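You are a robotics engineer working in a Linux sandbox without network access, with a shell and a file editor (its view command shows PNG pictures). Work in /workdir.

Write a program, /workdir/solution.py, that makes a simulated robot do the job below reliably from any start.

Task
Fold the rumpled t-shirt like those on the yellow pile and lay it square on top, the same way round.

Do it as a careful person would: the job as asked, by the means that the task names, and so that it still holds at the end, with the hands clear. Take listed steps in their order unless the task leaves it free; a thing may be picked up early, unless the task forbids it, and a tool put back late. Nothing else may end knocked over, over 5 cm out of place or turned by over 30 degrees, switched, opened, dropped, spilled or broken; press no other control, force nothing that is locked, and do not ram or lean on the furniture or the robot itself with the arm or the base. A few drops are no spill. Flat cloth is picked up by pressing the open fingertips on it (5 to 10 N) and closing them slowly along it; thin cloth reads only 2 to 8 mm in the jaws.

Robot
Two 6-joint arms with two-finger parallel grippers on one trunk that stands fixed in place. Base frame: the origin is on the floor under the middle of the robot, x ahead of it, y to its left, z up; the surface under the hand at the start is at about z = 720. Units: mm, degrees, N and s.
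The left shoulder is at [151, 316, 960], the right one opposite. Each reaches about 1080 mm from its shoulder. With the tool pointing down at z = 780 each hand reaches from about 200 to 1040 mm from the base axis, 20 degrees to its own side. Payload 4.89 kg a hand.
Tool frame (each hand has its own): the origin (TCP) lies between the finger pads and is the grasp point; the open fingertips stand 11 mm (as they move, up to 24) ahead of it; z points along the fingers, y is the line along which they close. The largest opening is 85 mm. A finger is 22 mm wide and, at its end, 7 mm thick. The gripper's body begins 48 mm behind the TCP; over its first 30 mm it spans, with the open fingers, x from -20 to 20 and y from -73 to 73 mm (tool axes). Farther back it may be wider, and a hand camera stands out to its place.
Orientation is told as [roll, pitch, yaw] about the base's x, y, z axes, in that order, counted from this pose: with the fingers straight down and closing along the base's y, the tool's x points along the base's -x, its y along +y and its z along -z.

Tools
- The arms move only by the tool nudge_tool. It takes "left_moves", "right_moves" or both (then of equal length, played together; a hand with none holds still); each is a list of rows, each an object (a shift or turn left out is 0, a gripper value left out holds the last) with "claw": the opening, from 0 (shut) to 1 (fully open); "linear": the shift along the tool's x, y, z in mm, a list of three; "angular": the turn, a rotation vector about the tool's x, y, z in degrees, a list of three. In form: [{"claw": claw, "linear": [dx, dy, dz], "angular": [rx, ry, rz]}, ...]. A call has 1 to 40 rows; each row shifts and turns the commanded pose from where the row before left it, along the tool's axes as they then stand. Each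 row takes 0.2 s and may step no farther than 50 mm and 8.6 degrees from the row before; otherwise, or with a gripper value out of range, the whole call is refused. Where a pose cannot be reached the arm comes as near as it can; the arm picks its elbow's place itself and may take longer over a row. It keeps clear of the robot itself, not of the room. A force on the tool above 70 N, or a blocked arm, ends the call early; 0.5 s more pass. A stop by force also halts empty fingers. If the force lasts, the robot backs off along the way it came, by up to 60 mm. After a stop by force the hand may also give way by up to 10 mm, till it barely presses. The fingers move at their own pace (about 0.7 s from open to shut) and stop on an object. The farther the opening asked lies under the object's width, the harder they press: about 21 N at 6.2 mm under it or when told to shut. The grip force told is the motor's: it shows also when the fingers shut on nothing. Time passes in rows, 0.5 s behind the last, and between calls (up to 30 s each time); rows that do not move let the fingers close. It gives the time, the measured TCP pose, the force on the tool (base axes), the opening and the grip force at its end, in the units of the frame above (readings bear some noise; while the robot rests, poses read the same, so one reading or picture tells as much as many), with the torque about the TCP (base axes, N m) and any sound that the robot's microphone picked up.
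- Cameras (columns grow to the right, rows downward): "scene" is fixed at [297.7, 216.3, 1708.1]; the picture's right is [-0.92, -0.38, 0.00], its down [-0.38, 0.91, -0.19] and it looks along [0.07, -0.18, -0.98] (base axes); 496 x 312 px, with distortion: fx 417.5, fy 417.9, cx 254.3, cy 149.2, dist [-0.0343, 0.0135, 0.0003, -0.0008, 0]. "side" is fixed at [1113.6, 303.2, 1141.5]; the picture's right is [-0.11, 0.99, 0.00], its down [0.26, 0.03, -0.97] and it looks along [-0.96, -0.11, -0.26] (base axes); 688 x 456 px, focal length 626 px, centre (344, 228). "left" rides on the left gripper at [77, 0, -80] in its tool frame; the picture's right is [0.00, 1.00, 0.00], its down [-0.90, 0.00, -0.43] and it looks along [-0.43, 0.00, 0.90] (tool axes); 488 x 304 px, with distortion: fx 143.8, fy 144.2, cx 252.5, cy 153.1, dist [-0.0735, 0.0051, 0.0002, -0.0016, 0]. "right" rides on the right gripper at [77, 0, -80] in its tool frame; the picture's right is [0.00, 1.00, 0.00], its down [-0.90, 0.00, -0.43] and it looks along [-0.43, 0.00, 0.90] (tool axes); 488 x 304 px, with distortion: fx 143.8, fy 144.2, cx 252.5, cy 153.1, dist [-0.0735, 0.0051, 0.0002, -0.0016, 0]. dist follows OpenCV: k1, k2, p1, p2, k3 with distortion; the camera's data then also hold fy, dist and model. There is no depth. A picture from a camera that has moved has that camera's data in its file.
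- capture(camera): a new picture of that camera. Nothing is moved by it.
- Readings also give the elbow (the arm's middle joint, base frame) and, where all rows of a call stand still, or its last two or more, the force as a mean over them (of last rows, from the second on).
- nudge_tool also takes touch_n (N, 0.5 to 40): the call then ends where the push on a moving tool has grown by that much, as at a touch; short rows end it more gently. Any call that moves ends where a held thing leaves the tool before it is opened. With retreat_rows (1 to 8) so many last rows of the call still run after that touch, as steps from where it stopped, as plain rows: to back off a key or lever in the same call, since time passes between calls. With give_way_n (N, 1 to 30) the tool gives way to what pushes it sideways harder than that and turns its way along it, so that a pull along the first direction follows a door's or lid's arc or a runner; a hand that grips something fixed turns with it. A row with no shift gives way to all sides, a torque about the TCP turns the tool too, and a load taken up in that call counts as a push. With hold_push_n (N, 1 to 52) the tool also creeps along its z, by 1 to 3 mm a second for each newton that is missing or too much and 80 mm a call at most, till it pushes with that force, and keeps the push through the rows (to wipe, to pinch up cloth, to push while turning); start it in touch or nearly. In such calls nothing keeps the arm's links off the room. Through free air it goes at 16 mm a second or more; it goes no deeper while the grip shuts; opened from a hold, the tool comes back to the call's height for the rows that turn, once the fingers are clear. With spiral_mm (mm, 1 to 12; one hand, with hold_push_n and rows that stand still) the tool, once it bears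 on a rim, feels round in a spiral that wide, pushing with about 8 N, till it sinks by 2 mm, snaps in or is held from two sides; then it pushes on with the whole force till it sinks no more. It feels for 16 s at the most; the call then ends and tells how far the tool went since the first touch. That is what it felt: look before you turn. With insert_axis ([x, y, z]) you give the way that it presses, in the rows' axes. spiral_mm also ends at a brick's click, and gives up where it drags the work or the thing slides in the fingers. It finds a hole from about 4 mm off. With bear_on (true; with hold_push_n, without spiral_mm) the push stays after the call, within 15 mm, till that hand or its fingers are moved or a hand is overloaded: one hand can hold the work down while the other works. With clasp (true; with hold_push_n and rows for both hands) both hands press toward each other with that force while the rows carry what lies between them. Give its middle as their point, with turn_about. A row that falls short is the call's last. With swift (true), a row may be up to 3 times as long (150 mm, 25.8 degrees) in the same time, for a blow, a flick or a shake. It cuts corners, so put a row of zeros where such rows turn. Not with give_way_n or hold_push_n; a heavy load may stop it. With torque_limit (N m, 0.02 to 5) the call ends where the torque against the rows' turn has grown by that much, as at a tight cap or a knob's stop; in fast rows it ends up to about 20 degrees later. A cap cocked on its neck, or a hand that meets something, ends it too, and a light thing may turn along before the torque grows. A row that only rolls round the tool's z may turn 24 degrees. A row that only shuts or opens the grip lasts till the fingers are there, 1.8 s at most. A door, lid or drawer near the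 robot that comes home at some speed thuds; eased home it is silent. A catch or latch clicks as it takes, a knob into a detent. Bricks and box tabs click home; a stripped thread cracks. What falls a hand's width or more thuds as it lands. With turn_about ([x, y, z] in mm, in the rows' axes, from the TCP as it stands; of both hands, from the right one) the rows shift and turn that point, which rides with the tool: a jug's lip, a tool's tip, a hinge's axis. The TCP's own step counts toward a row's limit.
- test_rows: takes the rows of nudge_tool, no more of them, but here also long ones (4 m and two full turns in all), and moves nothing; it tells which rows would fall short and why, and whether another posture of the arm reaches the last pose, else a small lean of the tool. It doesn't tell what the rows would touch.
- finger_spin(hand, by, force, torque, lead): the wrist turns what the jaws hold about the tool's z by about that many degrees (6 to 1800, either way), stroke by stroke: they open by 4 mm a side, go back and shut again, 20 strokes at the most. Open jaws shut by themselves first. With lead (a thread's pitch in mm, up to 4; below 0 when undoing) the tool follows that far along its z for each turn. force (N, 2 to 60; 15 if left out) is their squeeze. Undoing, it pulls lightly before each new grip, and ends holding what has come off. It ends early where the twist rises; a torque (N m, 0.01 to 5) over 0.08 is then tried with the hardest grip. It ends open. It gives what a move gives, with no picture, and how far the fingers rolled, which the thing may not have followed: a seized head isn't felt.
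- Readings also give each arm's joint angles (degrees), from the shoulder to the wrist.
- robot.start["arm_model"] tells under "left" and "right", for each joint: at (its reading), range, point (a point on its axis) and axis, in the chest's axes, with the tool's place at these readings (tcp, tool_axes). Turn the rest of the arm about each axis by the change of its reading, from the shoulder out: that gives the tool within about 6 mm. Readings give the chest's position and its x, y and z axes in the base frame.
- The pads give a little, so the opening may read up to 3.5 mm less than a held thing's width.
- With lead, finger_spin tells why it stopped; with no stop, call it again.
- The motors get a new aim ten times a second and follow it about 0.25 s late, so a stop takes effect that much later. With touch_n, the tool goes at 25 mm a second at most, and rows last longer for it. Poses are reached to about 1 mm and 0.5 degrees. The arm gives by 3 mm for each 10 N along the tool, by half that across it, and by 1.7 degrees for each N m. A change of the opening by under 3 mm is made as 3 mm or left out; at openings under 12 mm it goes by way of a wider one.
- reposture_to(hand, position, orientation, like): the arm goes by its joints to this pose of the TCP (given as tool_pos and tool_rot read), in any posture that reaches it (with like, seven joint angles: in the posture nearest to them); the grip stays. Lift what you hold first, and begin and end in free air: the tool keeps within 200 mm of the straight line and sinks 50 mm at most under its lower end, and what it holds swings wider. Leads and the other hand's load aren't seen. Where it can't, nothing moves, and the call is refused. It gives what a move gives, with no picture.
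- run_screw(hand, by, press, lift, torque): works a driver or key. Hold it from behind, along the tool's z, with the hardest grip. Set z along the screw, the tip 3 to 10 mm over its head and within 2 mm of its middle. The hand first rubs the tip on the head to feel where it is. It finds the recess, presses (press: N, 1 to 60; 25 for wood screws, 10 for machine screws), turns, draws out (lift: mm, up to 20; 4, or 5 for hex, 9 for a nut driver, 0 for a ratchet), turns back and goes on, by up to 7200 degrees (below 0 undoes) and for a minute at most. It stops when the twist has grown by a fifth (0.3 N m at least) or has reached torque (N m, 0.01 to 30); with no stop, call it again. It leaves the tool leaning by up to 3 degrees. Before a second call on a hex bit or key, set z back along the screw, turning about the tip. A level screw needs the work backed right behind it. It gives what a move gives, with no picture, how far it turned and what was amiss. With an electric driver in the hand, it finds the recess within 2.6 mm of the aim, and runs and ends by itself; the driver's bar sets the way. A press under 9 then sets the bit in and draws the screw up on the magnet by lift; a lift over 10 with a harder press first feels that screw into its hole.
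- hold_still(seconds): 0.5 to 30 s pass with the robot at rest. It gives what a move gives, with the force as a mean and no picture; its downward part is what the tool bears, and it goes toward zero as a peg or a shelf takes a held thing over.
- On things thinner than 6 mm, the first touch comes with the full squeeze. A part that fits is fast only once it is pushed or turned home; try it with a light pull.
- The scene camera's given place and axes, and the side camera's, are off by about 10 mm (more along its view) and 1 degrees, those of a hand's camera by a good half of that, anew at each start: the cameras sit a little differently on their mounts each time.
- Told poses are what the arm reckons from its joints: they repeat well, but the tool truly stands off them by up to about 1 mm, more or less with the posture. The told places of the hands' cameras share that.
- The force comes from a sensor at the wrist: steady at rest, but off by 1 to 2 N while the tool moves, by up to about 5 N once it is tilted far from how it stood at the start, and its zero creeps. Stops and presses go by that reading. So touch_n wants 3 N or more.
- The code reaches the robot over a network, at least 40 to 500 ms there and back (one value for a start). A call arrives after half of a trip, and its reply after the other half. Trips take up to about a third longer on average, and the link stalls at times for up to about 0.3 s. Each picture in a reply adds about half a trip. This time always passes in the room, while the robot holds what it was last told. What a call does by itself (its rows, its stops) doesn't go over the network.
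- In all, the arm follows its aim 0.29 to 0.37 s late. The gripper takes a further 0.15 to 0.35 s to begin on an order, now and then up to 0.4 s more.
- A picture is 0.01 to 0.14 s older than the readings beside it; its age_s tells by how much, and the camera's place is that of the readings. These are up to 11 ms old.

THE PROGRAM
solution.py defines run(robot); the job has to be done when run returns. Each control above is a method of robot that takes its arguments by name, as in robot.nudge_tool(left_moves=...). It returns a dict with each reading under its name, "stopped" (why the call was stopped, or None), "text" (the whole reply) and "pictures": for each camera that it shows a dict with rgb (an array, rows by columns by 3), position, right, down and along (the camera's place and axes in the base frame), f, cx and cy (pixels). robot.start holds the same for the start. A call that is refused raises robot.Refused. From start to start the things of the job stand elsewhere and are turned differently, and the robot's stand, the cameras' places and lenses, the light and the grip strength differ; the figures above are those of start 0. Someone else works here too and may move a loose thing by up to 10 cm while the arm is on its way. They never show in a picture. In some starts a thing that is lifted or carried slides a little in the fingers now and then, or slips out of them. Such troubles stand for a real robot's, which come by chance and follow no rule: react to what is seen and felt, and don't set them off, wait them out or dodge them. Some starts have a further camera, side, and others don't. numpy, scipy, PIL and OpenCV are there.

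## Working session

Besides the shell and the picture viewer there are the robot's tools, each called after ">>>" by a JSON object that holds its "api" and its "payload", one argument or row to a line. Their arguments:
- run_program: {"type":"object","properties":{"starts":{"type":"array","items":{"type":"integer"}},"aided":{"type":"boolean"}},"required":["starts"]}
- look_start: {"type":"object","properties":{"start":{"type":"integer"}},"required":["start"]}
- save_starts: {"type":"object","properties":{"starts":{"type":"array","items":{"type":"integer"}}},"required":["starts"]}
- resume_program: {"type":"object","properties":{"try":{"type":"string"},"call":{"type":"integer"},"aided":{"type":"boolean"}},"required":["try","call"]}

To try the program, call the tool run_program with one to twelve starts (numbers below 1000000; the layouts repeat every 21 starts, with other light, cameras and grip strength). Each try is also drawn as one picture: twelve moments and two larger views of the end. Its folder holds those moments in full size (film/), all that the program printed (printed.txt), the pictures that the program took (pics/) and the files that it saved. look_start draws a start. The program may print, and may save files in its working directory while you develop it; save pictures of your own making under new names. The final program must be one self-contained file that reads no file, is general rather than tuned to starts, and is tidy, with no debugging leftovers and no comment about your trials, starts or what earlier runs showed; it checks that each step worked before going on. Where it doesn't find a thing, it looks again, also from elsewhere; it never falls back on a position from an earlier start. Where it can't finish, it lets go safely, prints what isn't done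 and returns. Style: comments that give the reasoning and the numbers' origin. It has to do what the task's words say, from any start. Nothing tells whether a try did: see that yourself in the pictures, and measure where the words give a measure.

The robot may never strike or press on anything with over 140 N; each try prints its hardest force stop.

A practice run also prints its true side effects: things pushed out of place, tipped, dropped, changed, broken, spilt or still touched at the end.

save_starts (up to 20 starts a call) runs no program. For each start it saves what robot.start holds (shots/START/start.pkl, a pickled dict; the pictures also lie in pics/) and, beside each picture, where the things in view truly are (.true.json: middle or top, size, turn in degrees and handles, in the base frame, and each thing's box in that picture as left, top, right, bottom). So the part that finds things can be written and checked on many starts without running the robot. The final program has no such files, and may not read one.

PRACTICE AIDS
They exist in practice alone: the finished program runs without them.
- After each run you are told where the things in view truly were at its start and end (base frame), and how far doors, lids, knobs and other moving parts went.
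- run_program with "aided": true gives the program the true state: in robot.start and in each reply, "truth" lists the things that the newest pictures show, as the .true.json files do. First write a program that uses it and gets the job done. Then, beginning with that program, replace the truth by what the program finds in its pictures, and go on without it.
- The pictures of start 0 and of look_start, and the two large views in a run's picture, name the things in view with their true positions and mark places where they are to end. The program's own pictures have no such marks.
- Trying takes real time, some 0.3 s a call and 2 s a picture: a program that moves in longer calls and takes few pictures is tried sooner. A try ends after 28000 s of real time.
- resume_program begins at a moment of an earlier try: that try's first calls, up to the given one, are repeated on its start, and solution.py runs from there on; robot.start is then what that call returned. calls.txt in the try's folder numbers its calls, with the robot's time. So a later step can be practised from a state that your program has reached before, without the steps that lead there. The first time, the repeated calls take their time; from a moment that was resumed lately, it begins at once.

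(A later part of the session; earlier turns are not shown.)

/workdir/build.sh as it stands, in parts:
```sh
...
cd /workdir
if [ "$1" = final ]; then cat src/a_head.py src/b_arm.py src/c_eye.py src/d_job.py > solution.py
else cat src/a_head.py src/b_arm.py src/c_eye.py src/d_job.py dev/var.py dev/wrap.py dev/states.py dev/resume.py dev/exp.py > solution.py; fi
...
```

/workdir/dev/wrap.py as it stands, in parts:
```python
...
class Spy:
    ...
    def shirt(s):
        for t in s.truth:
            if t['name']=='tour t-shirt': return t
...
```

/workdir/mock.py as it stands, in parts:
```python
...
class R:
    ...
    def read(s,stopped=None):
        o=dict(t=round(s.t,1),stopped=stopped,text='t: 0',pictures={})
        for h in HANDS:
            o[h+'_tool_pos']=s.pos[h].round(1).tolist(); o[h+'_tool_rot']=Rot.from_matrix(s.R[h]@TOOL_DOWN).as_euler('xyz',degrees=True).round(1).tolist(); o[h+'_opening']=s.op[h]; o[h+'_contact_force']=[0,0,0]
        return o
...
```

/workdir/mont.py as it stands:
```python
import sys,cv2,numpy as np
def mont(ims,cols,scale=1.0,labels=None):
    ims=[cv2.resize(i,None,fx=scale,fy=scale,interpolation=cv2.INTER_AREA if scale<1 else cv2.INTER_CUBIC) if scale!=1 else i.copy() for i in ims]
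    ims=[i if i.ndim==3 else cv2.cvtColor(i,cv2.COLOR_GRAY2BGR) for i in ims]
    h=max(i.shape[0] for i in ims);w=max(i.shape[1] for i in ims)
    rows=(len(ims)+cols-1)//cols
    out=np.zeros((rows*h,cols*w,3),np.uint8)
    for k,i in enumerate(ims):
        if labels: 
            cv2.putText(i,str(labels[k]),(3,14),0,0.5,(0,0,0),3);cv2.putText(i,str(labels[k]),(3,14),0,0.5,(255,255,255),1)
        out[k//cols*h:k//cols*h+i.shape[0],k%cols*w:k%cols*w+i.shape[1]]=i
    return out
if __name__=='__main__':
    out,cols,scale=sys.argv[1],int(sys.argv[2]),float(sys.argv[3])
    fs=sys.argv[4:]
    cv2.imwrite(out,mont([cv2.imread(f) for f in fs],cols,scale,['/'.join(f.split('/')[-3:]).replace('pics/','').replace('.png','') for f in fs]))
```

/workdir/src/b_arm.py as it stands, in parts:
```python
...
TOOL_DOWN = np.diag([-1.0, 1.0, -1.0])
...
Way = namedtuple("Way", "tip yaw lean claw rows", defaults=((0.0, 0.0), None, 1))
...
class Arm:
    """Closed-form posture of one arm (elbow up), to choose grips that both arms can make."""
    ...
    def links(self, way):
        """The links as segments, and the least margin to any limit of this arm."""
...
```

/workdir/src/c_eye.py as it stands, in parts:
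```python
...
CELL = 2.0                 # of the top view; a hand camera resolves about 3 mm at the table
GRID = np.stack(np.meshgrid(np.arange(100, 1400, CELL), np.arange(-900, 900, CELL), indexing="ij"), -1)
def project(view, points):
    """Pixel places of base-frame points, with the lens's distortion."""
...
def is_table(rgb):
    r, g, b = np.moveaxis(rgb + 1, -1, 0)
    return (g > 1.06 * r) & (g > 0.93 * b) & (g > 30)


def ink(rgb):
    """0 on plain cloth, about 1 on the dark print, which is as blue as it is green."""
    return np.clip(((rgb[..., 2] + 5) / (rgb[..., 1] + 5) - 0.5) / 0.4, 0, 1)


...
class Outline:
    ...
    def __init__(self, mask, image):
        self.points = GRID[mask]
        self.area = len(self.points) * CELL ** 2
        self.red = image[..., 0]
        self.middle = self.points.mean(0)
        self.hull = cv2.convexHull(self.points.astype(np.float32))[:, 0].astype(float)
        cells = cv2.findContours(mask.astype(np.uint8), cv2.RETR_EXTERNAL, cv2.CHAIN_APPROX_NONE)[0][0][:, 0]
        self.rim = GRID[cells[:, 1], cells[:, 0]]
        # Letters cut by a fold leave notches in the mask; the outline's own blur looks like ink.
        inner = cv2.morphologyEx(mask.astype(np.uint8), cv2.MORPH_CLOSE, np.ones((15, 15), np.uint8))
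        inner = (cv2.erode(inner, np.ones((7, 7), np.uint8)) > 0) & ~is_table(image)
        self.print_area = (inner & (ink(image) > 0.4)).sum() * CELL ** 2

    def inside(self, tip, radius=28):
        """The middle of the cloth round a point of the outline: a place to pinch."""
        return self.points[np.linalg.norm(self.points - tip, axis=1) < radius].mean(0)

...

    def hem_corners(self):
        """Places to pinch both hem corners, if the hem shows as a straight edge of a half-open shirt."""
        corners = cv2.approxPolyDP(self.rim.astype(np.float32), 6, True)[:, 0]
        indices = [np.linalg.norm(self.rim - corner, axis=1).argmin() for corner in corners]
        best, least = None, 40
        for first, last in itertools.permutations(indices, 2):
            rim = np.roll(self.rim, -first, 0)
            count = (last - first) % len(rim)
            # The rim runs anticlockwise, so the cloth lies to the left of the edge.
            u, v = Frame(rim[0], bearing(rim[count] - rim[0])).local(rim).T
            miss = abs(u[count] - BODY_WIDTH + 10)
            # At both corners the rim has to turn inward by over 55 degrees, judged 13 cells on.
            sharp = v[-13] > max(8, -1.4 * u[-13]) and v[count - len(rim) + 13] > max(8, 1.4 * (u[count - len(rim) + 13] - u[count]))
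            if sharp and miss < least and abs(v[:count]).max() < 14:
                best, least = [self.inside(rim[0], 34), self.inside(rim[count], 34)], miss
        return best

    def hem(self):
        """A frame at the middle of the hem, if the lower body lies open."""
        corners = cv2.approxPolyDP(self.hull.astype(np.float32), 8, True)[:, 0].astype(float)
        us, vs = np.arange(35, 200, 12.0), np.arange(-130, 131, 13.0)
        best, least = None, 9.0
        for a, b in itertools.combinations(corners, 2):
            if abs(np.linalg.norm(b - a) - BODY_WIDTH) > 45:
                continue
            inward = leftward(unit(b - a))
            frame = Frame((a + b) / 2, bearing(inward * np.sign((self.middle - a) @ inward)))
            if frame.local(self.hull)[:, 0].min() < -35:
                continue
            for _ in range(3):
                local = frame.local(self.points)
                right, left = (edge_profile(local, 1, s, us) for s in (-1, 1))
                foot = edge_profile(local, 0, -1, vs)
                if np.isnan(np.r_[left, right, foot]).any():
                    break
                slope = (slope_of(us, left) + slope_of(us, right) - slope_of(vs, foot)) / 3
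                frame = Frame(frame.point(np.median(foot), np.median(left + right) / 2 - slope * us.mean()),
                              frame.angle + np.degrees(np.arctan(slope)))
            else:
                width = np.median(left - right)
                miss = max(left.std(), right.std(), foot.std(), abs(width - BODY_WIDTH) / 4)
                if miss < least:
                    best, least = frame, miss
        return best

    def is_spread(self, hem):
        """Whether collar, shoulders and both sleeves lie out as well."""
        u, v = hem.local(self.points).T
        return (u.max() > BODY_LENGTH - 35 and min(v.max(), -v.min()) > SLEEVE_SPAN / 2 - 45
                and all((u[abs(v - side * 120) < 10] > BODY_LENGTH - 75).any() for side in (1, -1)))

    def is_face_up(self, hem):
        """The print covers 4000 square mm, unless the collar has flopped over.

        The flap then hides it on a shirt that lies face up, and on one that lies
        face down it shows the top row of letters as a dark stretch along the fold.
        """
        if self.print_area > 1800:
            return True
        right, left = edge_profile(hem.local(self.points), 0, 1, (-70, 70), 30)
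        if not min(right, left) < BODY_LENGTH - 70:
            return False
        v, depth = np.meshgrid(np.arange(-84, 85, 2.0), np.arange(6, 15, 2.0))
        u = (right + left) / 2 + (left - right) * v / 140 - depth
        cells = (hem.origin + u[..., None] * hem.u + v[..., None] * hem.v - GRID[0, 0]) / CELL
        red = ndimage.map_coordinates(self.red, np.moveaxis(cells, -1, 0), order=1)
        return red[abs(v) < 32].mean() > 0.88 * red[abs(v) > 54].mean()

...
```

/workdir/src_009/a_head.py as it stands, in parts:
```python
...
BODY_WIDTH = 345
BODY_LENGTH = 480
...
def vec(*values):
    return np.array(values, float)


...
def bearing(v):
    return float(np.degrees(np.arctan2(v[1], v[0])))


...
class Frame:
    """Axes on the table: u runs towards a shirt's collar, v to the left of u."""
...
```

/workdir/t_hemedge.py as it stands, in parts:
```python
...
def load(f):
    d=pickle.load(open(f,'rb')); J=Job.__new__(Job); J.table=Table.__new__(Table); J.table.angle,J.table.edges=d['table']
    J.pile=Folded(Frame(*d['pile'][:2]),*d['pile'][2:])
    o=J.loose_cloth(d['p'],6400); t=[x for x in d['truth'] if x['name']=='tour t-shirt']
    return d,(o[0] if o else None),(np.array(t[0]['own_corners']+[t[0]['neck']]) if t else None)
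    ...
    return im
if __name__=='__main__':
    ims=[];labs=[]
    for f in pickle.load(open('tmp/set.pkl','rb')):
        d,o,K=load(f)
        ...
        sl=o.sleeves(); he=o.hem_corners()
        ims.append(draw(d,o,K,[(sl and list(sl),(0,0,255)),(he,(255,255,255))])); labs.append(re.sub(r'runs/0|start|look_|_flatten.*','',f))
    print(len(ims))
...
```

View /workdir/tmp/he1.png

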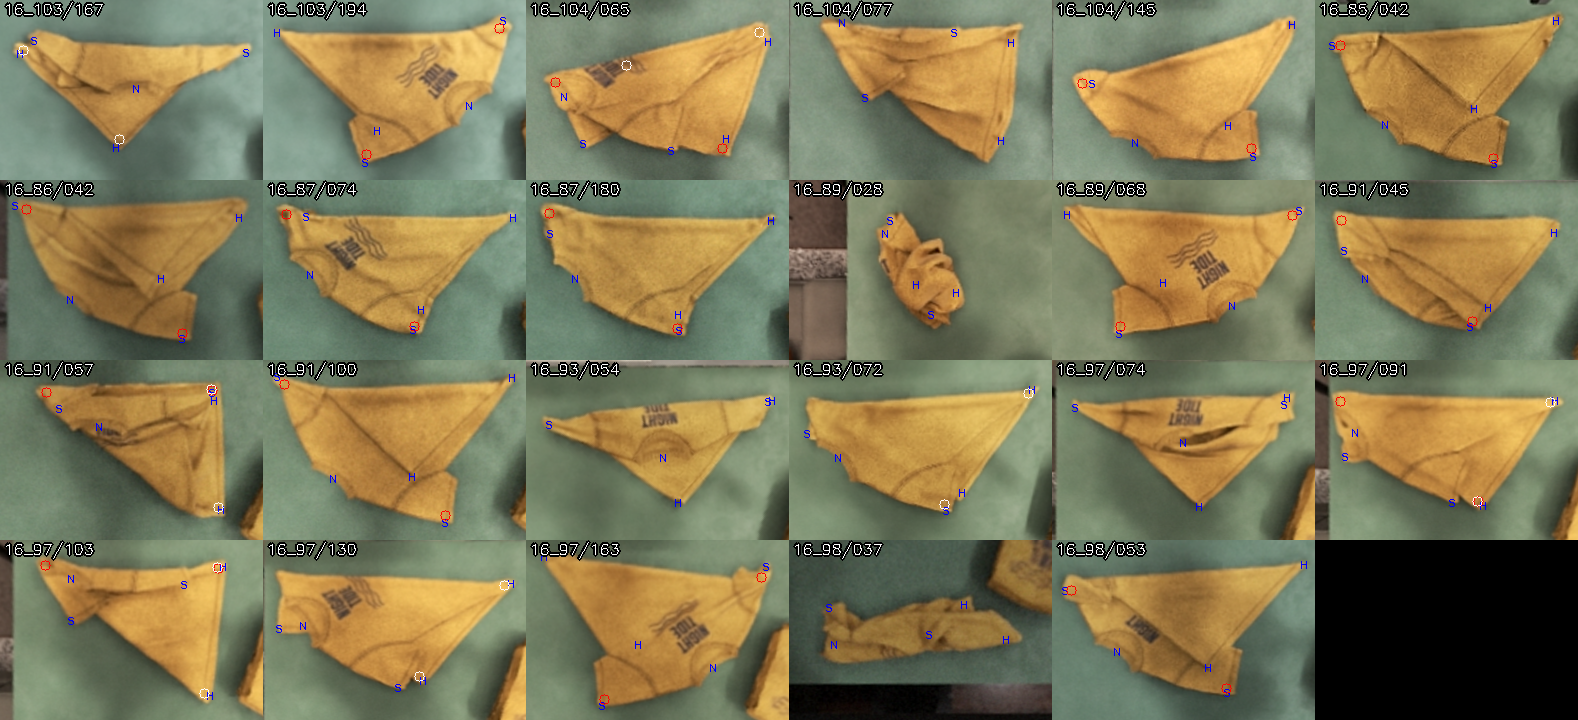

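```bash
cd /workdir && python3 - <<'E'
s=open('src/c_eye.py').read()
old=s[s.index("        cells = cv2.findContours(mask.astype(np.uint8), cv2.RETR_EXTERNAL, cv2.CHAIN_APPROX_NONE)[0][0][:, 0]"):s.index("    def inside(self, tip")]
new='''        # Letters cut by a fold leave notches in the mask, in which no table shows.
        closed = cv2.morphologyEx(mask.astype(np.uint8), cv2.MORPH_CLOSE, np.ones((15, 15), np.uint8))
        solid = closed & ~is_table(image) | mask
        cells = max(cv2.findContours(solid, cv2.RETR_EXTERNAL, cv2.CHAIN_APPROX_NONE)[0], key=len)[:, 0]
        self.rim = GRID[cells[:, 1], cells[:, 0]]
        # The outline's own blur looks like ink.
        inner = cv2.erode(closed, np.ones((7, 7), np.uint8)) & solid
        self.print_area = (inner & (ink(image) > 0.4)).sum() * CELL ** 2

'''
s=s.replace(old,new)
old=s[s.index("    def hem_corners(self):"):s.index("    def hem(self):")]
new='''    def hem_corners(self):
        """Places to pinch both hem corners, if the hem shows as a straight edge of a half-open shirt."""
        corners = cv2.approxPolyDP(self.rim.astype(np.float32), 6, True)[:, 0]
        indices = [np.linalg.norm(self.rim - corner, axis=1).argmin() for corner in corners]
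        best, longest = None, BODY_WIDTH - 95      # pleats shorten it
        for first, last in itertools.permutations(indices, 2):
            # The rim runs anticlockwise, so the cloth lies to the left of an edge.
            rim, end = np.roll(self.rim, -first, 0), (last - first) % len(self.rim)
            local = Frame(rim[0], bearing(rim[end] - rim[0])).local(rim)
            # Within 12 cells the rim has to turn inward by 50 degrees at both corners.
            turns = bearing(local[-12] * (-1, 1)), bearing(local[(end + 12) % len(rim)] - local[end])
            if longest < local[end, 0] < BODY_WIDTH + 15 and min(turns) > 50 and abs(local[:end, 1]).max() < 16:
                best, longest = [self.inside(rim[0], 34), self.inside(rim[end], 34)], local[end, 0]
        return best

'''
s=s.replace(old,new)
open('src/c_eye.py','w').write(s)
E
python3 t_hemedge.py
```

```text
71
08_1/097    hem None nearest S None | sl None
08_14/073   hem None nearest S None | sl None
08_14/078   hem None nearest S None | sl None
09_66/107   hem None nearest S None | sl None
09_66/154   hem [16, 14] nearest S [357, 124] | sl [77, 353]
09_69/045   hem None nearest S None | sl None
09_69/059   hem [146, 122] nearest S [233, 17] | sl [15, 21]
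09_73/045   hem None nearest S None | sl None
09_73/072   hem None nearest S None | sl None
09_75/055   hem [15, 22] nearest S [16, 331] | sl None
09_75/083   hem [20, 33] nearest S [326, 12] | sl None
09_78/055   hem [13, 25] nearest S [73, 329] | sl None
09_78/073   hem [14, 24] nearest S [67, 322] | sl None
09_83/055   hem [18, 20] nearest S [146, 359] | sl [143, 195]
09_83/067   hem [22, 18] nearest S [203, 163] | sl [163, 178]
09_83/079   hem [14, 16] nearest S [152, 268] | sl [152, 148]
09_83/087   hem [16, 16] nearest S [150, 268] | sl [151, 143]
09_83/095   hem [24, 18] nearest S [143, 266] | sl [146, 141]
09_83/103   hem [20, 16] nearest S [146, 263] | sl [148, 145]
09_83/115   hem [18, 22] nearest S [228, 155] | sl [156, 181]
09_83/127   hem [16, 13] nearest S [155, 288] | sl [156, 154]
09_83/139   hem [19, 18] nearest S [309, 344] | sl None
16_100/148  hem [11, 15] nearest S [84, 338] | sl [141, 335]
16_103/055  hem [22, 28] nearest S [134, 340] | sl None
16_103/072  hem [13, 20] nearest S [114, 347] | sl [115, 166]
16_103/084  hem [19, 12] nearest S [254, 125] | sl [126, 166]
16_103/122  hem [15, 22] nearest S [166, 314] | sl None
16_103/138  hem None nearest S None | sl [18, 95]
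16_103/167  hem [10, 19] nearest S [34, 311] | sl None
16_104/065  hem [30, 297] nearest S [353, 212] | sl [123, 161]
16_104/077  hem None nearest S None | sl None
16_87/074   hem None nearest S None | sl [8, 48]
16_87/180   hem None nearest S None | sl [7, 48]
16_89/028   hem None nearest S None | sl None
16_91/045   hem None nearest S None | sl [13, 71]
16_91/057   hem [9, 27] nearest S [276, 7] | sl [4, 49]
16_93/054   hem [19, 225] nearest S [11, 228] | sl None
16_93/072   hem None nearest S None | sl None
16_97/074   hem [252, 371] nearest S [234, 13] | sl None
16_97/091   hem [348, 19] nearest S [12, 59] | sl [63, 131]
16_97/103   hem [15, 15] nearest S [265, 88] | sl [89, 146]
16_97/130   hem [14, 17] nearest S [56, 352] | sl None
16_98/037   hem None nearest S None | sl None
```

```bash
cd /workdir && python3 - <<'E'
import os; os.chdir('/workdir')
exec(open('t_hemedge.py').read().split("if __name__")[0])
for f in pickle.load(open('tmp/set.pkl','rb')):
    d,self,K=load(f)
    if self is None or K is None or self.hem(): continue
    corners = cv2.approxPolyDP(self.rim.astype(np.float32), 6, True)[:, 0]
    indices = [np.linalg.norm(self.rim - corner, axis=1).argmin() for corner in corners]
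    for first, last in itertools.permutations(indices, 2):
        rim, end = np.roll(self.rim, -first, 0), (last - first) % len(self.rim)
        local = Frame(rim[0], bearing(rim[end] - rim[0])).local(rim)
        turns = bearing(local[-12] * (-1, 1)), bearing(local[(end + 12) % len(rim)] - local[end])
        if 240<local[end,0]<385 and min(turns)>40 and abs(local[:end,1]).max()<22:
            e=max(np.linalg.norm(K[:2,:2]-q,axis=1).min() for q in(rim[0],rim[end]))
            print(re.sub(r'runs/0|start|look_|_flatten.*','',f).ljust(11),'OK ' if e<48 else 'bad',int(e),'len',int(local[end,0]),'turns',np.round(turns).astype(int),'dev',int(local[:end,1].min()),int(local[:end,1].max()),'depth',int(local[:,1].max()),'before/after',int(-local[:,0].min()),int(local[:,0].max()-local[end,0]))
E
```

```text
08_0/042    bad 139 len 249 turns [100  50] dev -17 1 depth 315 before/after 91 233
08_0/042    bad 403 len 316 turns [ 43 118] dev -15 4 depth 452 before/after 186 1
08_0/060    bad 146 len 246 turns [46 99] dev -13 2 depth 308 before/after 188 102
08_1/097    bad 63 len 307 turns [76 43] dev -18 8 depth 436 before/after 156 47
08_1/097    bad 433 len 240 turns [94 45] dev -16 1 depth 467 before/after 97 216
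08_1/121    bad 198 len 250 turns [93 45] dev -13 2 depth 294 before/after 107 209
08_14/042   bad 212 len 241 turns [46 85] dev -8 2 depth 365 before/after 239 81
08_14/042   bad 212 len 246 turns [49 92] dev -15 2 depth 351 before/after 229 91
08_14/078   bad 502 len 246 turns [92 46] dev -11 0 depth 506 before/after 118 195
08_14/111   bad 192 len 246 turns [45 94] dev -19 1 depth 360 before/after 249 61
08_19/078   bad 160 len 244 turns [45 91] dev -19 0 depth 307 before/after 237 103
08_2/051    bad 188 len 252 turns [89 47] dev -13 0 depth 303 before/after 128 181
08_2/051    bad 361 len 246 turns [42 74] dev -19 4 depth 465 before/after 185 7
08_5/042    bad 218 len 242 turns [41 91] dev -15 1 depth 362 before/after 205 82
08_9/079    bad 169 len 245 turns [41 95] dev -9 2 depth 322 before/after 239 88
09_66/061   bad 157 len 241 turns [44 93] dev -14 2 depth 344 before/after 233 90
09_66/154   OK  20 len 262 turns [127  71] dev -8 8 depth 408 before/after 0 128
09_69/059   bad 397 len 251 turns [115  56] dev -20 0 depth 531 before/after 0 209
09_69/059   bad 396 len 242 turns [82 53] dev -13 1 depth 533 before/after 8 221
09_69/059   bad 161 len 251 turns [52 97] dev -15 0 depth 361 before/after 214 95
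09_73/072   bad 378 len 378 turns [158  59] dev -19 19 depth 319 before/after 9 77
09_73/072   OK  14 len 314 turns [ 51 129] dev -21 9 depth 385 before/after 112 0
09_73/088   bad 174 len 240 turns [46 72] dev -10 2 depth 374 before/after 225 69
09_73/088   bad 174 len 249 turns [ 50 100] dev -17 1 depth 356 before/after 212 80
09_75/055   OK  6 len 345 turns [118  87] dev -10 0 depth 393 before/after 0 26
09_75/055   OK  6 len 336 turns [74 86] dev -7 1 depth 393 before/after 8 35
09_75/083   bad 48 len 352 turns [133  62] dev -11 13 depth 420 before/after 0 73
09_76/044   bad 161 len 243 turns [50 69] dev -15 1 depth 304 before/after 204 118
09_78/055   OK  7 len 318 turns [66 97] dev -4 2 depth 441 before/after 114 3
09_78/055   OK  9 len 322 turns [ 67 113] dev -8 0 depth 441 before/after 105 0
09_78/073   bad 390 len 334 turns [68 54] dev -7 17 depth 325 before/after 28 111
09_78/073   OK  29 len 289 turns [67 70] dev -6 14 depth 416 before/after 101 10
09_78/073   OK  11 len 299 turns [ 70 139] dev -21 1 depth 418 before/after 79 1
09_78/098   bad 231 len 244 turns [52 93] dev -18 0 depth 318 before/after 209 109
09_79/061   bad 154 len 243 turns [ 46 100] dev -10 4 depth 341 before/after 219 90
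09_81/043   bad 273 len 248 turns [48 95] dev -17 0 depth 385 before/after 189 64
09_83/055   OK  5 len 271 turns [ 57 105] dev -1 10 depth 463 before/after 122 3
09_83/055   OK  8 len 273 turns [ 59 125] dev -14 1 depth 462 before/after 108 1
09_83/055   bad 326 len 365 turns [143  46] dev -8 3 depth 244 before/after 0 170
09_83/055   bad 326 len 354 turns [89 45] dev 0 8 depth 245 before/after 10 170
09_83/067   OK  12 len 277 turns [89 91] dev -4 6 depth 471 before/after 5 1
09_83/079   OK  27 len 292 turns [93 72] dev -20 3 depth 466 before/after 0 8
09_83/079   OK  27 len 300 turns [94 96] dev -21 0 depth 465 before/after 0 0
09_83/079   OK  11 len 274 turns [52 68] dev 0 12 depth 483 before/after 17 9
09_83/079   OK  19 len 282 turns [53 91] dev -4 12 depth 482 before/after 16 1
09_83/087   OK  11 len 276 turns [76 81] dev -4 9 depth 475 before/after 7 5
09_83/087   OK  5 len 267 turns [58 80] dev 0 13 depth 479 before/after 16 6
09_83/095   OK  23 len 262 turns [81 76] dev -12 3 depth 467 before/after 9 8
09_83/095   OK  23 len 270 turns [83 92] dev -12 0 depth 466 before/after 7 1
09_83/095   OK  2 len 244 turns [48 73] dev 0 10 depth 479 before/after 24 10
09_83/095   OK  12 len 253 turns [50 89] dev -9 10 depth 477 before/after 22 3
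09_83/103   OK  16 len 256 turns [81 80] dev -8 7 depth 475 before/after 9 5
09_83/103   OK  3 len 242 turns [51 78] dev 0 14 depth 483 before/after 20 7
09_83/115   OK  4 len 282 turns [86 90] dev -6 2 depth 471 before/after 5 1
09_83/115   OK  16 len 288 turns [97 92] dev -19 0 depth 468 before/after 0 0
09_83/127   OK  19 len 291 turns [105  80] dev -7 5 depth 482 before/after 0 9
09_83/127   OK  5 len 278 turns [60 78] dev -4 10 depth 489 before/after 13 11
09_83/139   OK  8 len 288 turns [76 90] dev -1 12 depth 485 before/after 87 3
09_83/139   bad 484 len 299 turns [99 45] dev -11 16 depth 483 before/after 0 56
09_83/139   bad 484 len 288 turns [55 44] dev -10 18 depth 484 before/after 11 58
09_83/139   bad 484 len 309 turns [ 58 104] dev -21 16 depth 479 before/after 11 57
16_100/042  bad 167 len 244 turns [42 78] dev -10 2 depth 351 before/after 230 78
16_100/042  bad 167 len 251 turns [ 44 102] dev -15 2 depth 339 before/after 222 84
16_100/148  bad 303 len 253 turns [46 89] dev -17 0 depth 332 before/after 124 111
16_100/148  OK  23 len 282 turns [ 69 114] dev -5 6 depth 424 before/after 124 1
16_103/055  OK  10 len 300 turns [ 74 120] dev -6 7 depth 467 before/after 100 0
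16_103/072  OK  15 len 302 turns [ 87 113] dev -3 14 depth 464 before/after 122 2
16_103/084  OK  16 len 310 turns [ 53 106] dev -3 2 depth 455 before/after 17 0
16_103/084  OK  19 len 327 turns [102 110] dev -20 0 depth 451 before/after 1 0
16_103/122  OK  11 len 298 turns [72 96] dev -2 13 depth 479 before/after 123 5
16_103/122  OK  11 len 304 turns [ 73 117] dev -7 12 depth 478 before/after 115 0
16_103/138  bad 280 len 241 turns [58 73] dev -10 0 depth 361 before/after 147 96
16_103/138  bad 70 len 372 turns [ 70 133] dev -13 1 depth 406 before/after 62 0
16_103/167  OK  14 len 339 turns [96 85] dev -3 3 depth 384 before/after 5 63
16_103/167  OK  22 len 343 turns [130  88] dev -16 0 depth 386 before/after 1 46
16_103/194  bad 188 len 241 turns [92 43] dev -14 2 depth 354 before/after 73 200
16_104/065  bad 316 len 355 turns [89 72] dev -13 1 depth 277 before/after 1 184
16_104/065  OK  39 len 319 turns [83 88] dev -16 0 depth 467 before/after 76 2
16_104/145  bad 191 len 246 turns [47 88] dev -15 0 depth 318 before/after 186 96
16_85/042   bad 201 len 244 turns [47 76] dev -10 3 depth 385 before/after 208 73
16_85/042   bad 201 len 253 turns [50 95] dev -18 1 depth 367 before/after 196 84
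16_87/074   bad 240 len 244 turns [45 76] dev -18 2 depth 346 before/after 175 103
16_87/074   bad 57 len 360 turns [ 57 133] dev -6 20 depth 443 before/after 66 0
16_87/180   bad 225 len 249 turns [58 98] dev -19 1 depth 326 before/after 165 118
16_87/180   bad 51 len 363 turns [ 64 114] dev -14 20 depth 437 before/after 73 3
16_87/180   bad 51 len 365 turns [ 65 147] dev -15 16 depth 436 before/after 66 0
16_89/068   bad 164 len 240 turns [94 43] dev -11 2 depth 306 before/after 96 229
16_89/068   bad 372 len 240 turns [ 49 131] dev -15 1 depth 498 before/after 227 0
16_91/057   OK  42 len 308 turns [75 86] dev -7 1 depth 428 before/after 8 19
16_91/100   bad 160 len 247 turns [42 85] dev -7 4 depth 376 before/after 240 62
16_91/100   bad 160 len 253 turns [ 44 102] dev -13 3 depth 364 before/after 231 70
16_93/054   bad 239 len 240 turns [111  69] dev -6 2 depth 240 before/after 0 307
16_93/054   bad 226 len 253 turns [114  94] dev -12 0 depth 228 before/after 0 295
16_93/054   bad 376 len 244 turns [94 91] dev -11 5 depth 225 before/after 297 6
16_93/054   bad 375 len 251 turns [ 96 134] dev -13 0 depth 227 before/after 297 0
16_93/054   OK  11 len 327 turns [ 68 121] dev -16 6 depth 384 before/after 72 0
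16_93/072   bad 268 len 241 turns [46 72] dev -13 2 depth 345 before/after 159 110
16_93/072   bad 58 len 361 turns [ 54 135] dev -9 0 depth 426 before/after 73 0
16_97/074   bad 227 len 240 turns [ 98 109] dev -9 0 depth 254 before/after 0 286
16_97/074   bad 390 len 250 turns [ 90 110] dev -8 6 depth 256 before/after 272 4
16_97/074   bad 386 len 254 turns [ 93 135] dev -9 1 depth 258 before/after 272 0
16_97/074   OK  46 len 305 turns [74 45] dev -5 8 depth 394 before/after 46 36
16_97/091   bad 360 len 347 turns [69 52] dev -10 13 depth 314 before/after 71 92
16_97/091   bad 346 len 334 turns [47 50] dev -9 19 depth 312 before/after 82 99
16_97/091   OK  17 len 322 turns [ 79 101] dev -10 6 depth 438 before/after 103 3
16_97/091   OK  17 len 325 turns [ 81 126] dev -13 0 depth 438 before/after 90 0
16_97/103   OK  9 len 320 turns [93 59] dev -6 1 depth 447 before/after 5 12
16_97/103   OK  14 len 333 turns [ 94 100] dev -10 0 depth 439 before/after 5 0
16_97/103   OK  22 len 326 turns [118  61] dev -16 1 depth 445 before/after 0 12
16_97/103   OK  22 len 338 turns [119 102] dev -18 0 depth 437 before/after 0 0
16_97/130   bad 375 len 336 turns [68 66] dev -15 18 depth 348 before/after 58 121
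16_97/130   OK  8 len 325 turns [ 62 118] dev -4 2 depth 436 before/after 131 0
16_97/130   OK  14 len 323 turns [ 65 139] dev -16 0 depth 437 before/after 116 2
16_97/163   bad 173 len 245 turns [95 43] dev -15 2 depth 369 before/after 65 215
16_98/053   bad 179 len 245 turns [44 93] dev -16 2 depth 333 before/after 208 97
```

```bash
cd /workdir && python3 - <<'E'
s=open('src/c_eye.py').read()
old=s[s.index("        best, longest = None, BODY_WIDTH - 95"):s.index("    def hem(self):")]
new='''        best, longest = None, BODY_WIDTH - 90      # pleats shorten it
        for first, last in itertools.permutations(indices, 2):
            # The rim runs anticlockwise, so the cloth lies to the left of an edge.
            rim, end = np.roll(self.rim, -first, 0), (last - first) % len(self.rim)
            local = Frame(rim[0], bearing(rim[end] - rim[0])).local(rim)
            # Within 12 cells the rim has to turn inward at both corners, and the body lies square to its hem.
            turns = bearing(local[-12] * (-1, 1)), bearing(local[(end + 12) % len(rim)] - local[end])
            if (longest < local[end, 0] < BODY_WIDTH + 10 and abs(local[:end, 1]).max() < 17
                    and min(turns) > 50 and local[:, 1].max() > BODY_LENGTH - 80):
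                best, longest = [self.inside(rim[0], 34), self.inside(rim[end], 34)], local[end, 0]
        return best

'''
s=s.replace(old,new)
old=s[s.index("    def is_spread(self, hem):"):s.index("    def is_face_up")]
new='''    def is_spread(self, hem):
        """Whether collar and shoulders lie out as well. A sleeve may lie doubled, as it is folded in anyway."""
        u, v = hem.local(self.points).T
        return (u.max() > BODY_LENGTH - 35 and min(v.max(), -v.min()) > BODY_WIDTH / 2 + 22
                and all((u[abs(v - side * 150) < 5] > BODY_LENGTH - 85).any() for side in (1, -1)))

'''
s=s.replace(old,new)
open('src/c_eye.py','w').write(s)
E
python3 t_hemedge.py | grep -v "hem None"; ls shots/4/pics shots/8/pics shots/25/pics shots/29/pics shots/46/pics shots/50/pics | grep -v json | tr '\n' ' '; python3 - <<'E'
import cv2,glob,numpy as np
import sys; sys.path.insert(0,'/workdir')
from mont import mont
fs=[f for s in(4,8,25,29,46,50) for f in sorted(glob.glob(f'/workdir/shots/{s}/pics/*side.png'))]+['/workdir/shots/4/pics/000_left.png','/workdir/shots/8/pics/000_left.png','/workdir/shots/4/pics/000_scene.png','/workdir/shots/8/pics/000_scene.png']
ims=[cv2.resize(cv2.imread(f),(688,440)) for f in fs]
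cv2.imwrite('/workdir/tmp/a.png',mont(ims,3,0.8,[f.split('shots/')[1] for f in fs]))
E
```

```text
71
09_66/154   hem [16, 14] nearest S [357, 124] | sl [77, 353]
09_75/083   hem [20, 33] nearest S [326, 12] | sl None
09_78/055   hem [13, 25] nearest S [73, 329] | sl None
09_78/073   hem [14, 24] nearest S [67, 322] | sl None
09_83/055   hem [18, 20] nearest S [146, 359] | sl [143, 195]
09_83/067   hem [22, 18] nearest S [203, 163] | sl [163, 178]
09_83/079   hem [14, 16] nearest S [152, 268] | sl [152, 148]
09_83/087   hem [16, 16] nearest S [150, 268] | sl [151, 143]
09_83/095   hem [24, 18] nearest S [143, 266] | sl [146, 141]
09_83/103   hem [20, 16] nearest S [146, 263] | sl [148, 145]
09_83/115   hem [18, 22] nearest S [228, 155] | sl [156, 181]
09_83/127   hem [16, 13] nearest S [155, 288] | sl [156, 154]
09_83/139   hem [19, 18] nearest S [309, 344] | sl None
16_100/148  hem [11, 15] nearest S [84, 338] | sl [141, 335]
16_103/055  hem [22, 28] nearest S [134, 340] | sl None
16_103/072  hem [13, 20] nearest S [114, 347] | sl [115, 166]
16_103/084  hem [19, 12] nearest S [254, 125] | sl [126, 166]
16_103/122  hem [15, 22] nearest S [166, 314] | sl None
16_104/065  hem [24, 30] nearest S [123, 353] | sl [123, 161]
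16_91/057   hem [9, 27] nearest S [276, 7] | sl [4, 49]
16_97/091   hem [19, 13] nearest S [59, 335] | sl [63, 131]
16_97/103   hem [15, 15] nearest S [265, 88] | sl [89, 146]
16_97/130   hem [14, 17] nearest S [56, 352] | sl None
shots/25/pics: 000_left.png 000_right.png 000_scene.png 000_side.png  shots/29/pics: 000_left.png 000_right.png 000_scene.png 000_side.png  shots/4/pics: 000_left.png 000_right.png 000_scene.png 000_side.png  shots/46/pics: 000_left.png 000_right.png 000_scene.png 000_side.png  shots/50/pics: 000_left.png 000_right.png 000_scene.png 000_side.png  shots/8/pics: 000_left.png 000_right.png 000_scene.png 000_side.png 
```

View /workdir/tmp/a.png

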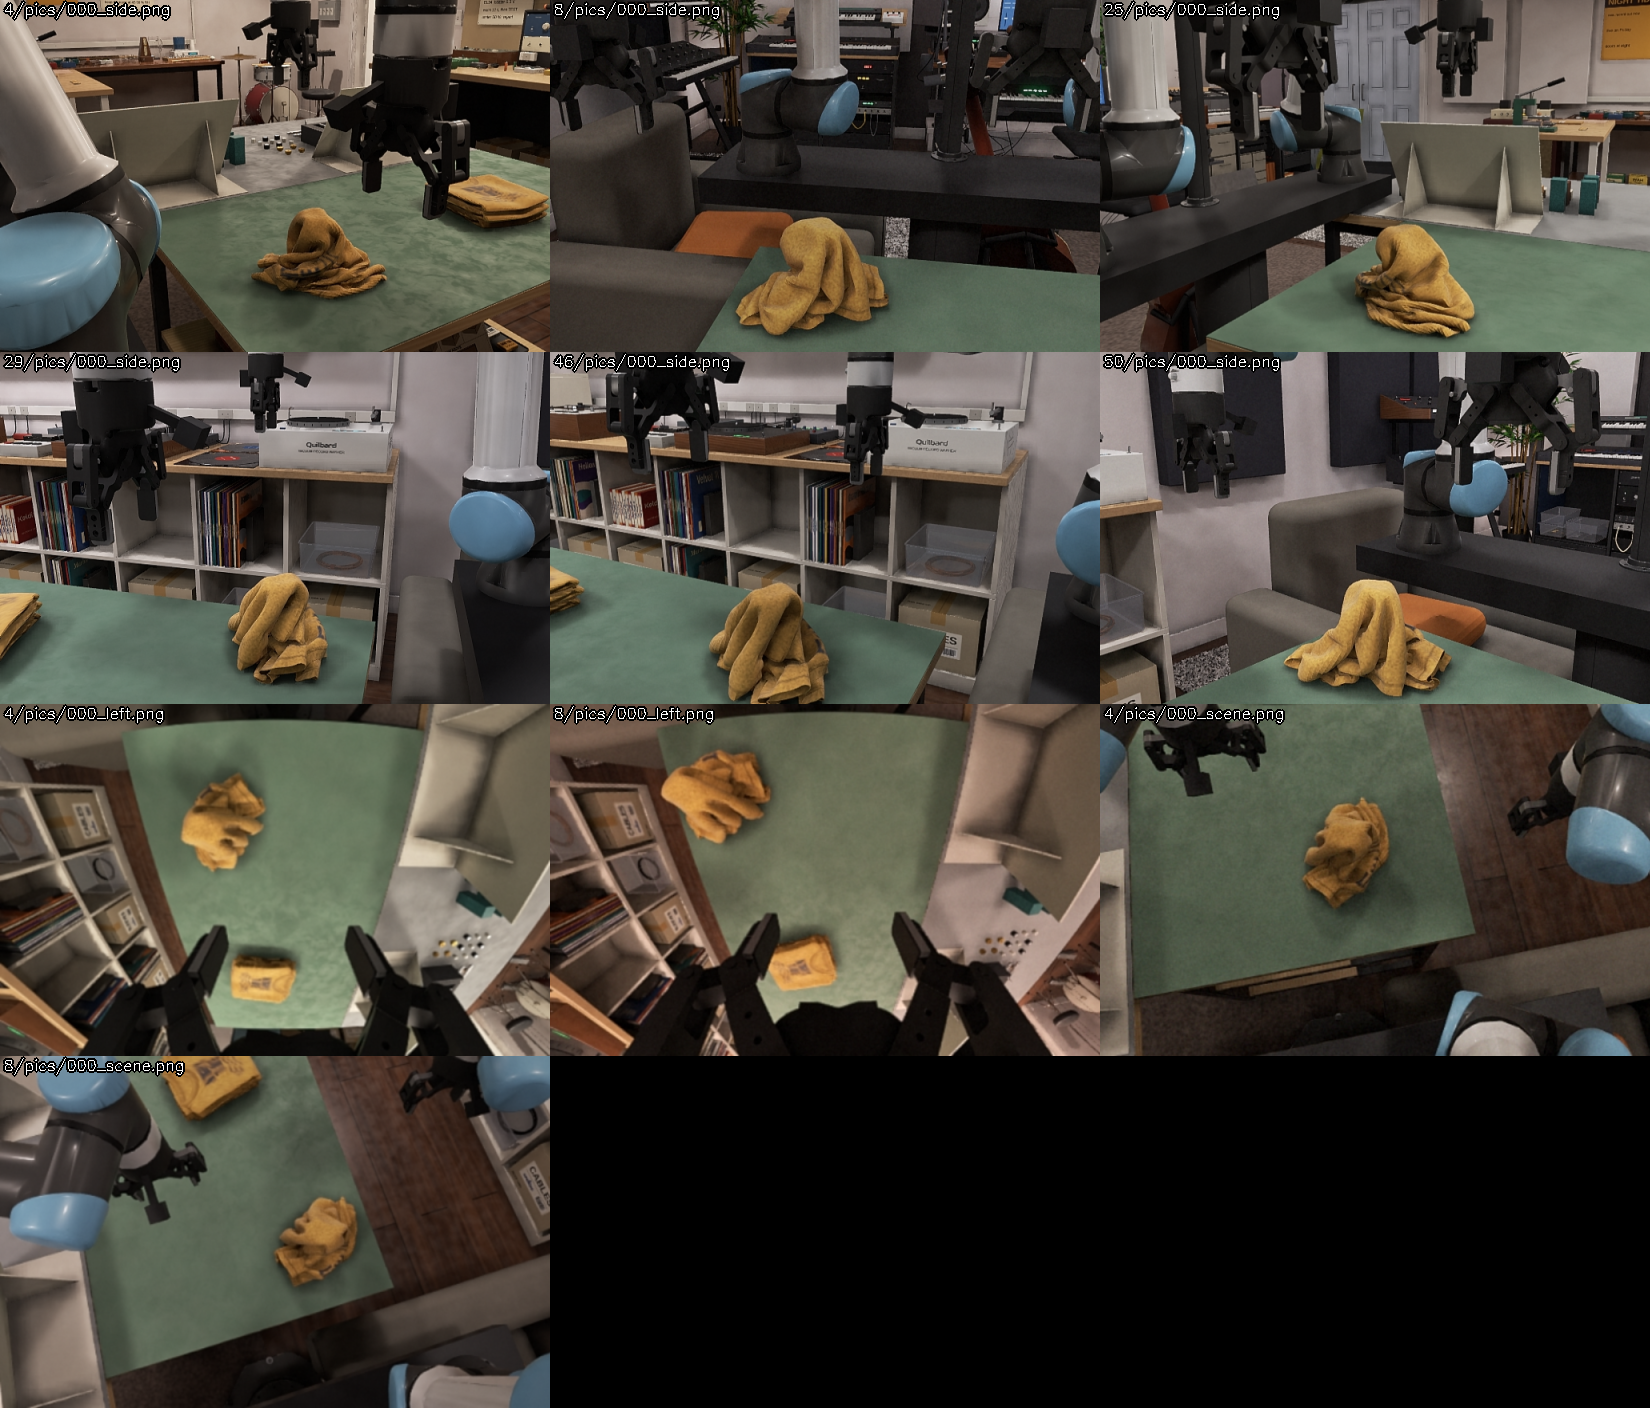

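```bash
cd /workdir && python3 - <<'E'
import cv2,numpy as np,glob,pickle
import sys; sys.path.insert(0,'/workdir')
from mont import mont
ims=[cv2.imread('shots/4/pics/000_side.png'),cv2.imread('shots/25/pics/000_side.png')]
for f in('runs/015_start4/look_002_survey_left.pkl','runs/015_start4/look_005_survey_left.pkl','runs/015_start4/look_008_survey_left.pkl'):
    ims.append(cv2.resize(pickle.load(open(f,'rb'))['p']['rgb'][...,::-1],None,fx=1.5,fy=1.5))
ims=[cv2.copyMakeBorder(i,0,456-i.shape[0],0,732-i.shape[1],0) for i in ims]
cv2.imwrite('tmp/a.png',np.vstack([np.hstack(ims[:2]),np.hstack(ims[2:4]),np.hstack([ims[4],ims[4]*0])]))
exec(''.join(open('src/'+f).read() for f in('a_head.py','b_arm.py')))
st=pickle.load(open('shots/4/start.pkl','rb'))
for pos,rot in(((1034,98,859),(34,-22,-111)),((903,55,756),(0,-20,-76)),((500,250,748),(0,0,0)),((750,250,748),(0,0,0)),((750,150,748),(0,0,0))):
    R=Rotation.from_euler('xyz',rot,degrees=True).as_matrix()@TOOL_DOWN; A=Arm(st,'left'); A.orientation=lambda w:R
    L,_=A.links(Way(vec(*pos)+24*R[:,2],rot[2])); print(pos,'elbow',L[2][0].round(),'end',L[2][1].round(),'inner',L[3][1].round(),'outer',L[4][1].round())
E
```

```text
(1034, 98, 859) elbow [ 473.  387. 1055.] end [859. 357. 995.] inner [848. 223. 995.] outer [ 935.  217. 1045.]
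(903, 55, 756) elbow [ 450.  349. 1112.] end [809. 285. 969.] inner [786. 153. 969.] outer [883. 135. 983.]
(500, 250, 748) elbow [ 242.  405. 1344.] end [411. 392. 990.] inner [400. 258. 990.] outer [500. 250. 990.]
(750, 250, 748) elbow [ 367.  404. 1253.] end [657. 389. 990.] inner [650. 255. 990.] outer [750. 250. 990.]
(750, 150, 748) elbow [ 377.  359. 1236.] end [677. 301. 990.] inner [652. 169. 990.] outer [750. 150. 990.]
```

View /workdir/tmp/a.png

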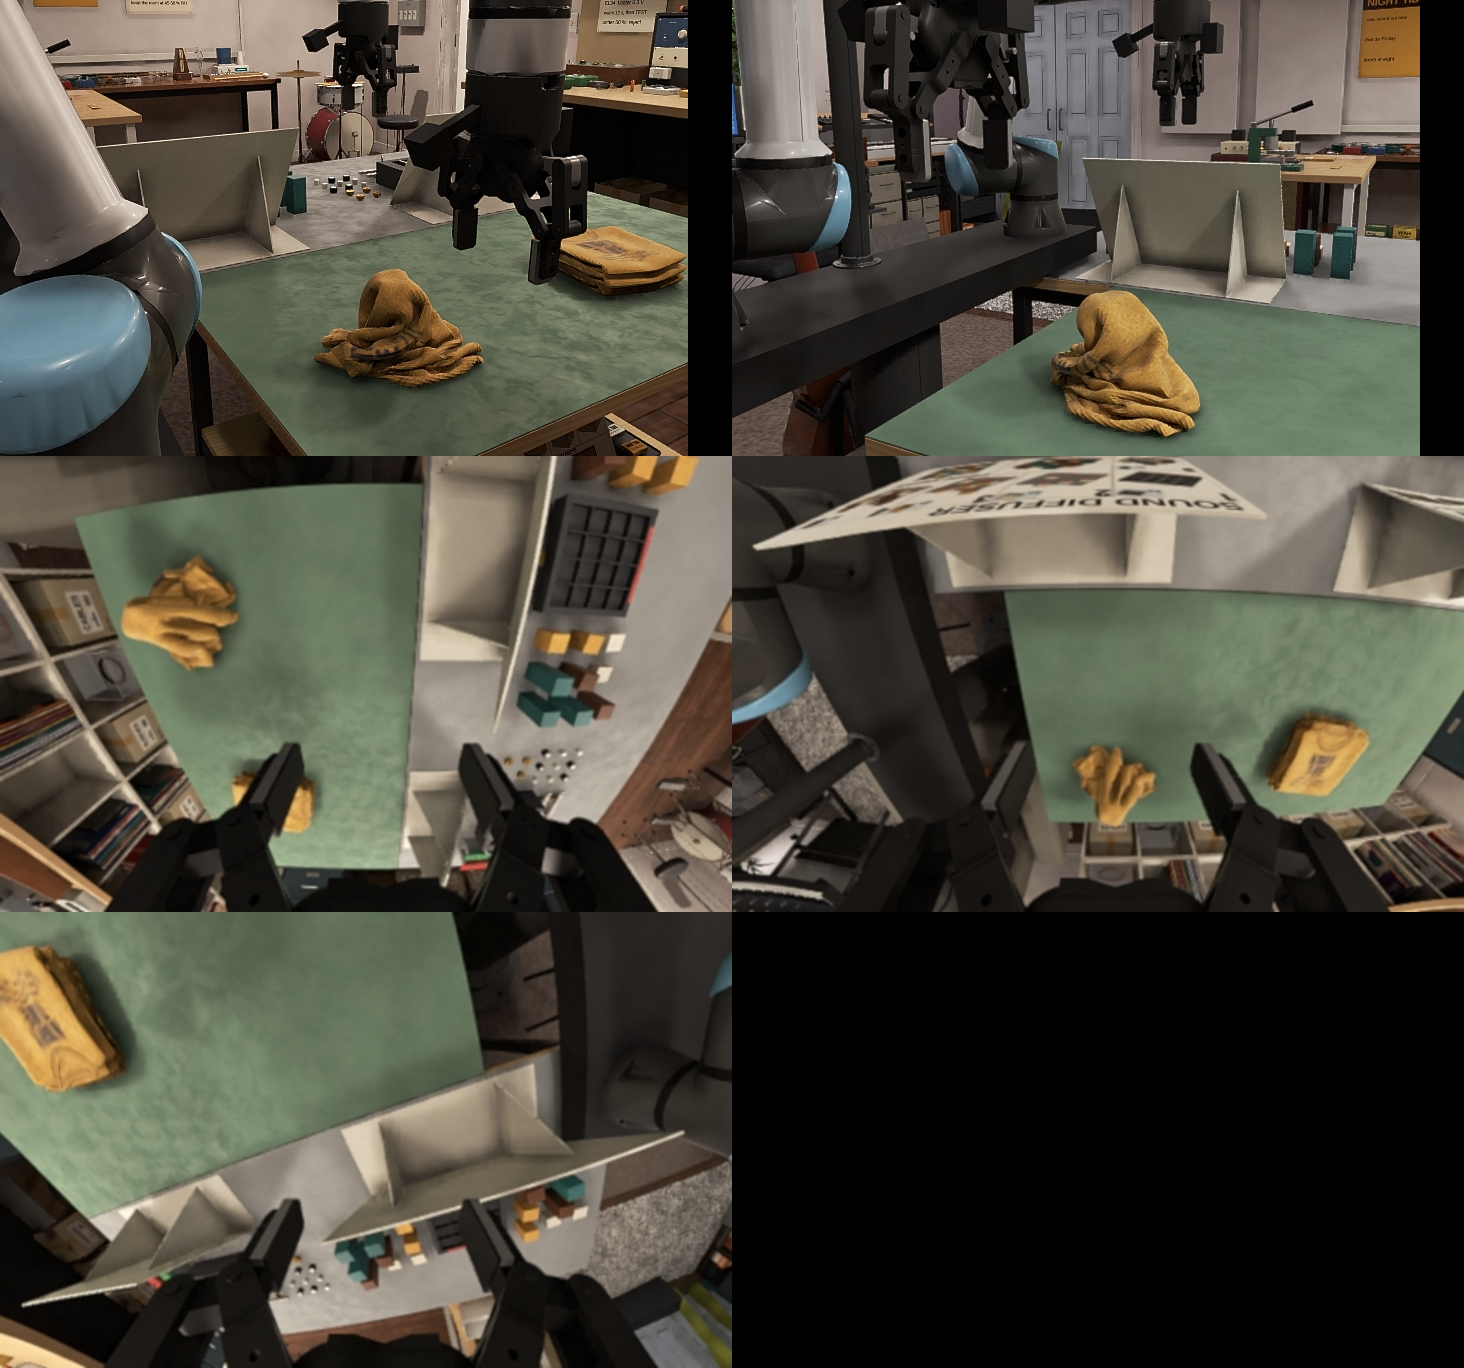

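```bash
cd /workdir && python3 - <<'E'
import pickle
exec(''.join(open('src/'+f).read() for f in('a_head.py','b_arm.py','c_eye.py')))
V=[pickle.load(open(f'runs/015_start4/look_00{n}_survey_left.pkl','rb'))['p'] for n in(2,5,8)]; S=pickle.load(open('shots/4/start.pkl','rb'))['pictures']['side']
def tri(obs):
    r=least_squares(lambda X:np.concatenate([project(v,X)-p for v,p in obs]),[550,380,900]); return r.x.round(),np.abs(r.fun).max().round(1)
print('far top',tri([(V[0],vec(495,275)/1.5),(V[1],vec(534,61)/1.5),(V[2],vec(325,328)/1.5),(S,vec(297,128))]))
print('near top',tri([(V[1],vec(23,92)/1.5),(V[2],vec(684,222)/1.5)]))
print('base far corner',tri([(V[0],vec(421,203)/1.5),(V[1],vec(440,127)/1.5),(V[2],vec(342,219)/1.5)]))
print('2nd base near corner',tri([(V[0],vec(412,316)/1.5),(V[1],vec(603,135)/1.5),(V[2],vec(216,265)/1.5)]))
E
cat shots/4/pics/000_left.true.json | head -c 1500; echo; cat shots/0/pics/000_side.true.json | head -c 600; grep -h -o '"name": "[^"]*"' shots/*/pics/*.true.json | sort | uniq -c
```

```text
far top (array([ 618.,  372., 1004.]), np.float64(2.8))
near top (array([ 244.,  369., 1006.]), np.float64(2.1))
base far corner (array([615., 332., 788.]), np.float64(1.4))
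2nd base near corner (array([905., 332., 797.]), np.float64(0.5))
{"time_s": 0.0, "things": [{"name": "tour t-shirt", "centre": [527.0, -144.0, 757.0], "corners": [[413.0, -98.0, 725.0], [572.0, -234.0, 727.0], [648.0, -192.0, 728.0], [487.0, -38.0, 730.0]], "top_z": 856.0, "own_corners": [[612.0, -136.0, 722.0], [526.0, -172.0, 722.0], [491.0, -48.0, 721.0], [599.0, -206.0, 721.0]], "lies_open": 0.17, "neck": [428.0, -95.0, 727.0], "box": [160, 59, 235, 144]}]}
{"time_s": 0.0, "things": [{"name": "tour t-shirt", "centre": [374.0, 290.0, 757.0], "corners": [[469.0, 370.0, 725.0], [274.0, 293.0, 727.0], [276.0, 206.0, 728.0], [488.0, 277.0, 730.0]], "top_z": 856.0, "own_corners": [[342.0, 212.0, 722.0], [350.0, 305.0, 722.0], [476.0, 278.0, 721.0], [286.0, 255.0, 721.0]], "lies_open": 0.17, "neck": [464.0, 356.0, 727.0], "box": [327, 293, 471, 447]}]}     60 "name": "folded tour t-shirt"
    116 "name": "tour t-shirt"
```

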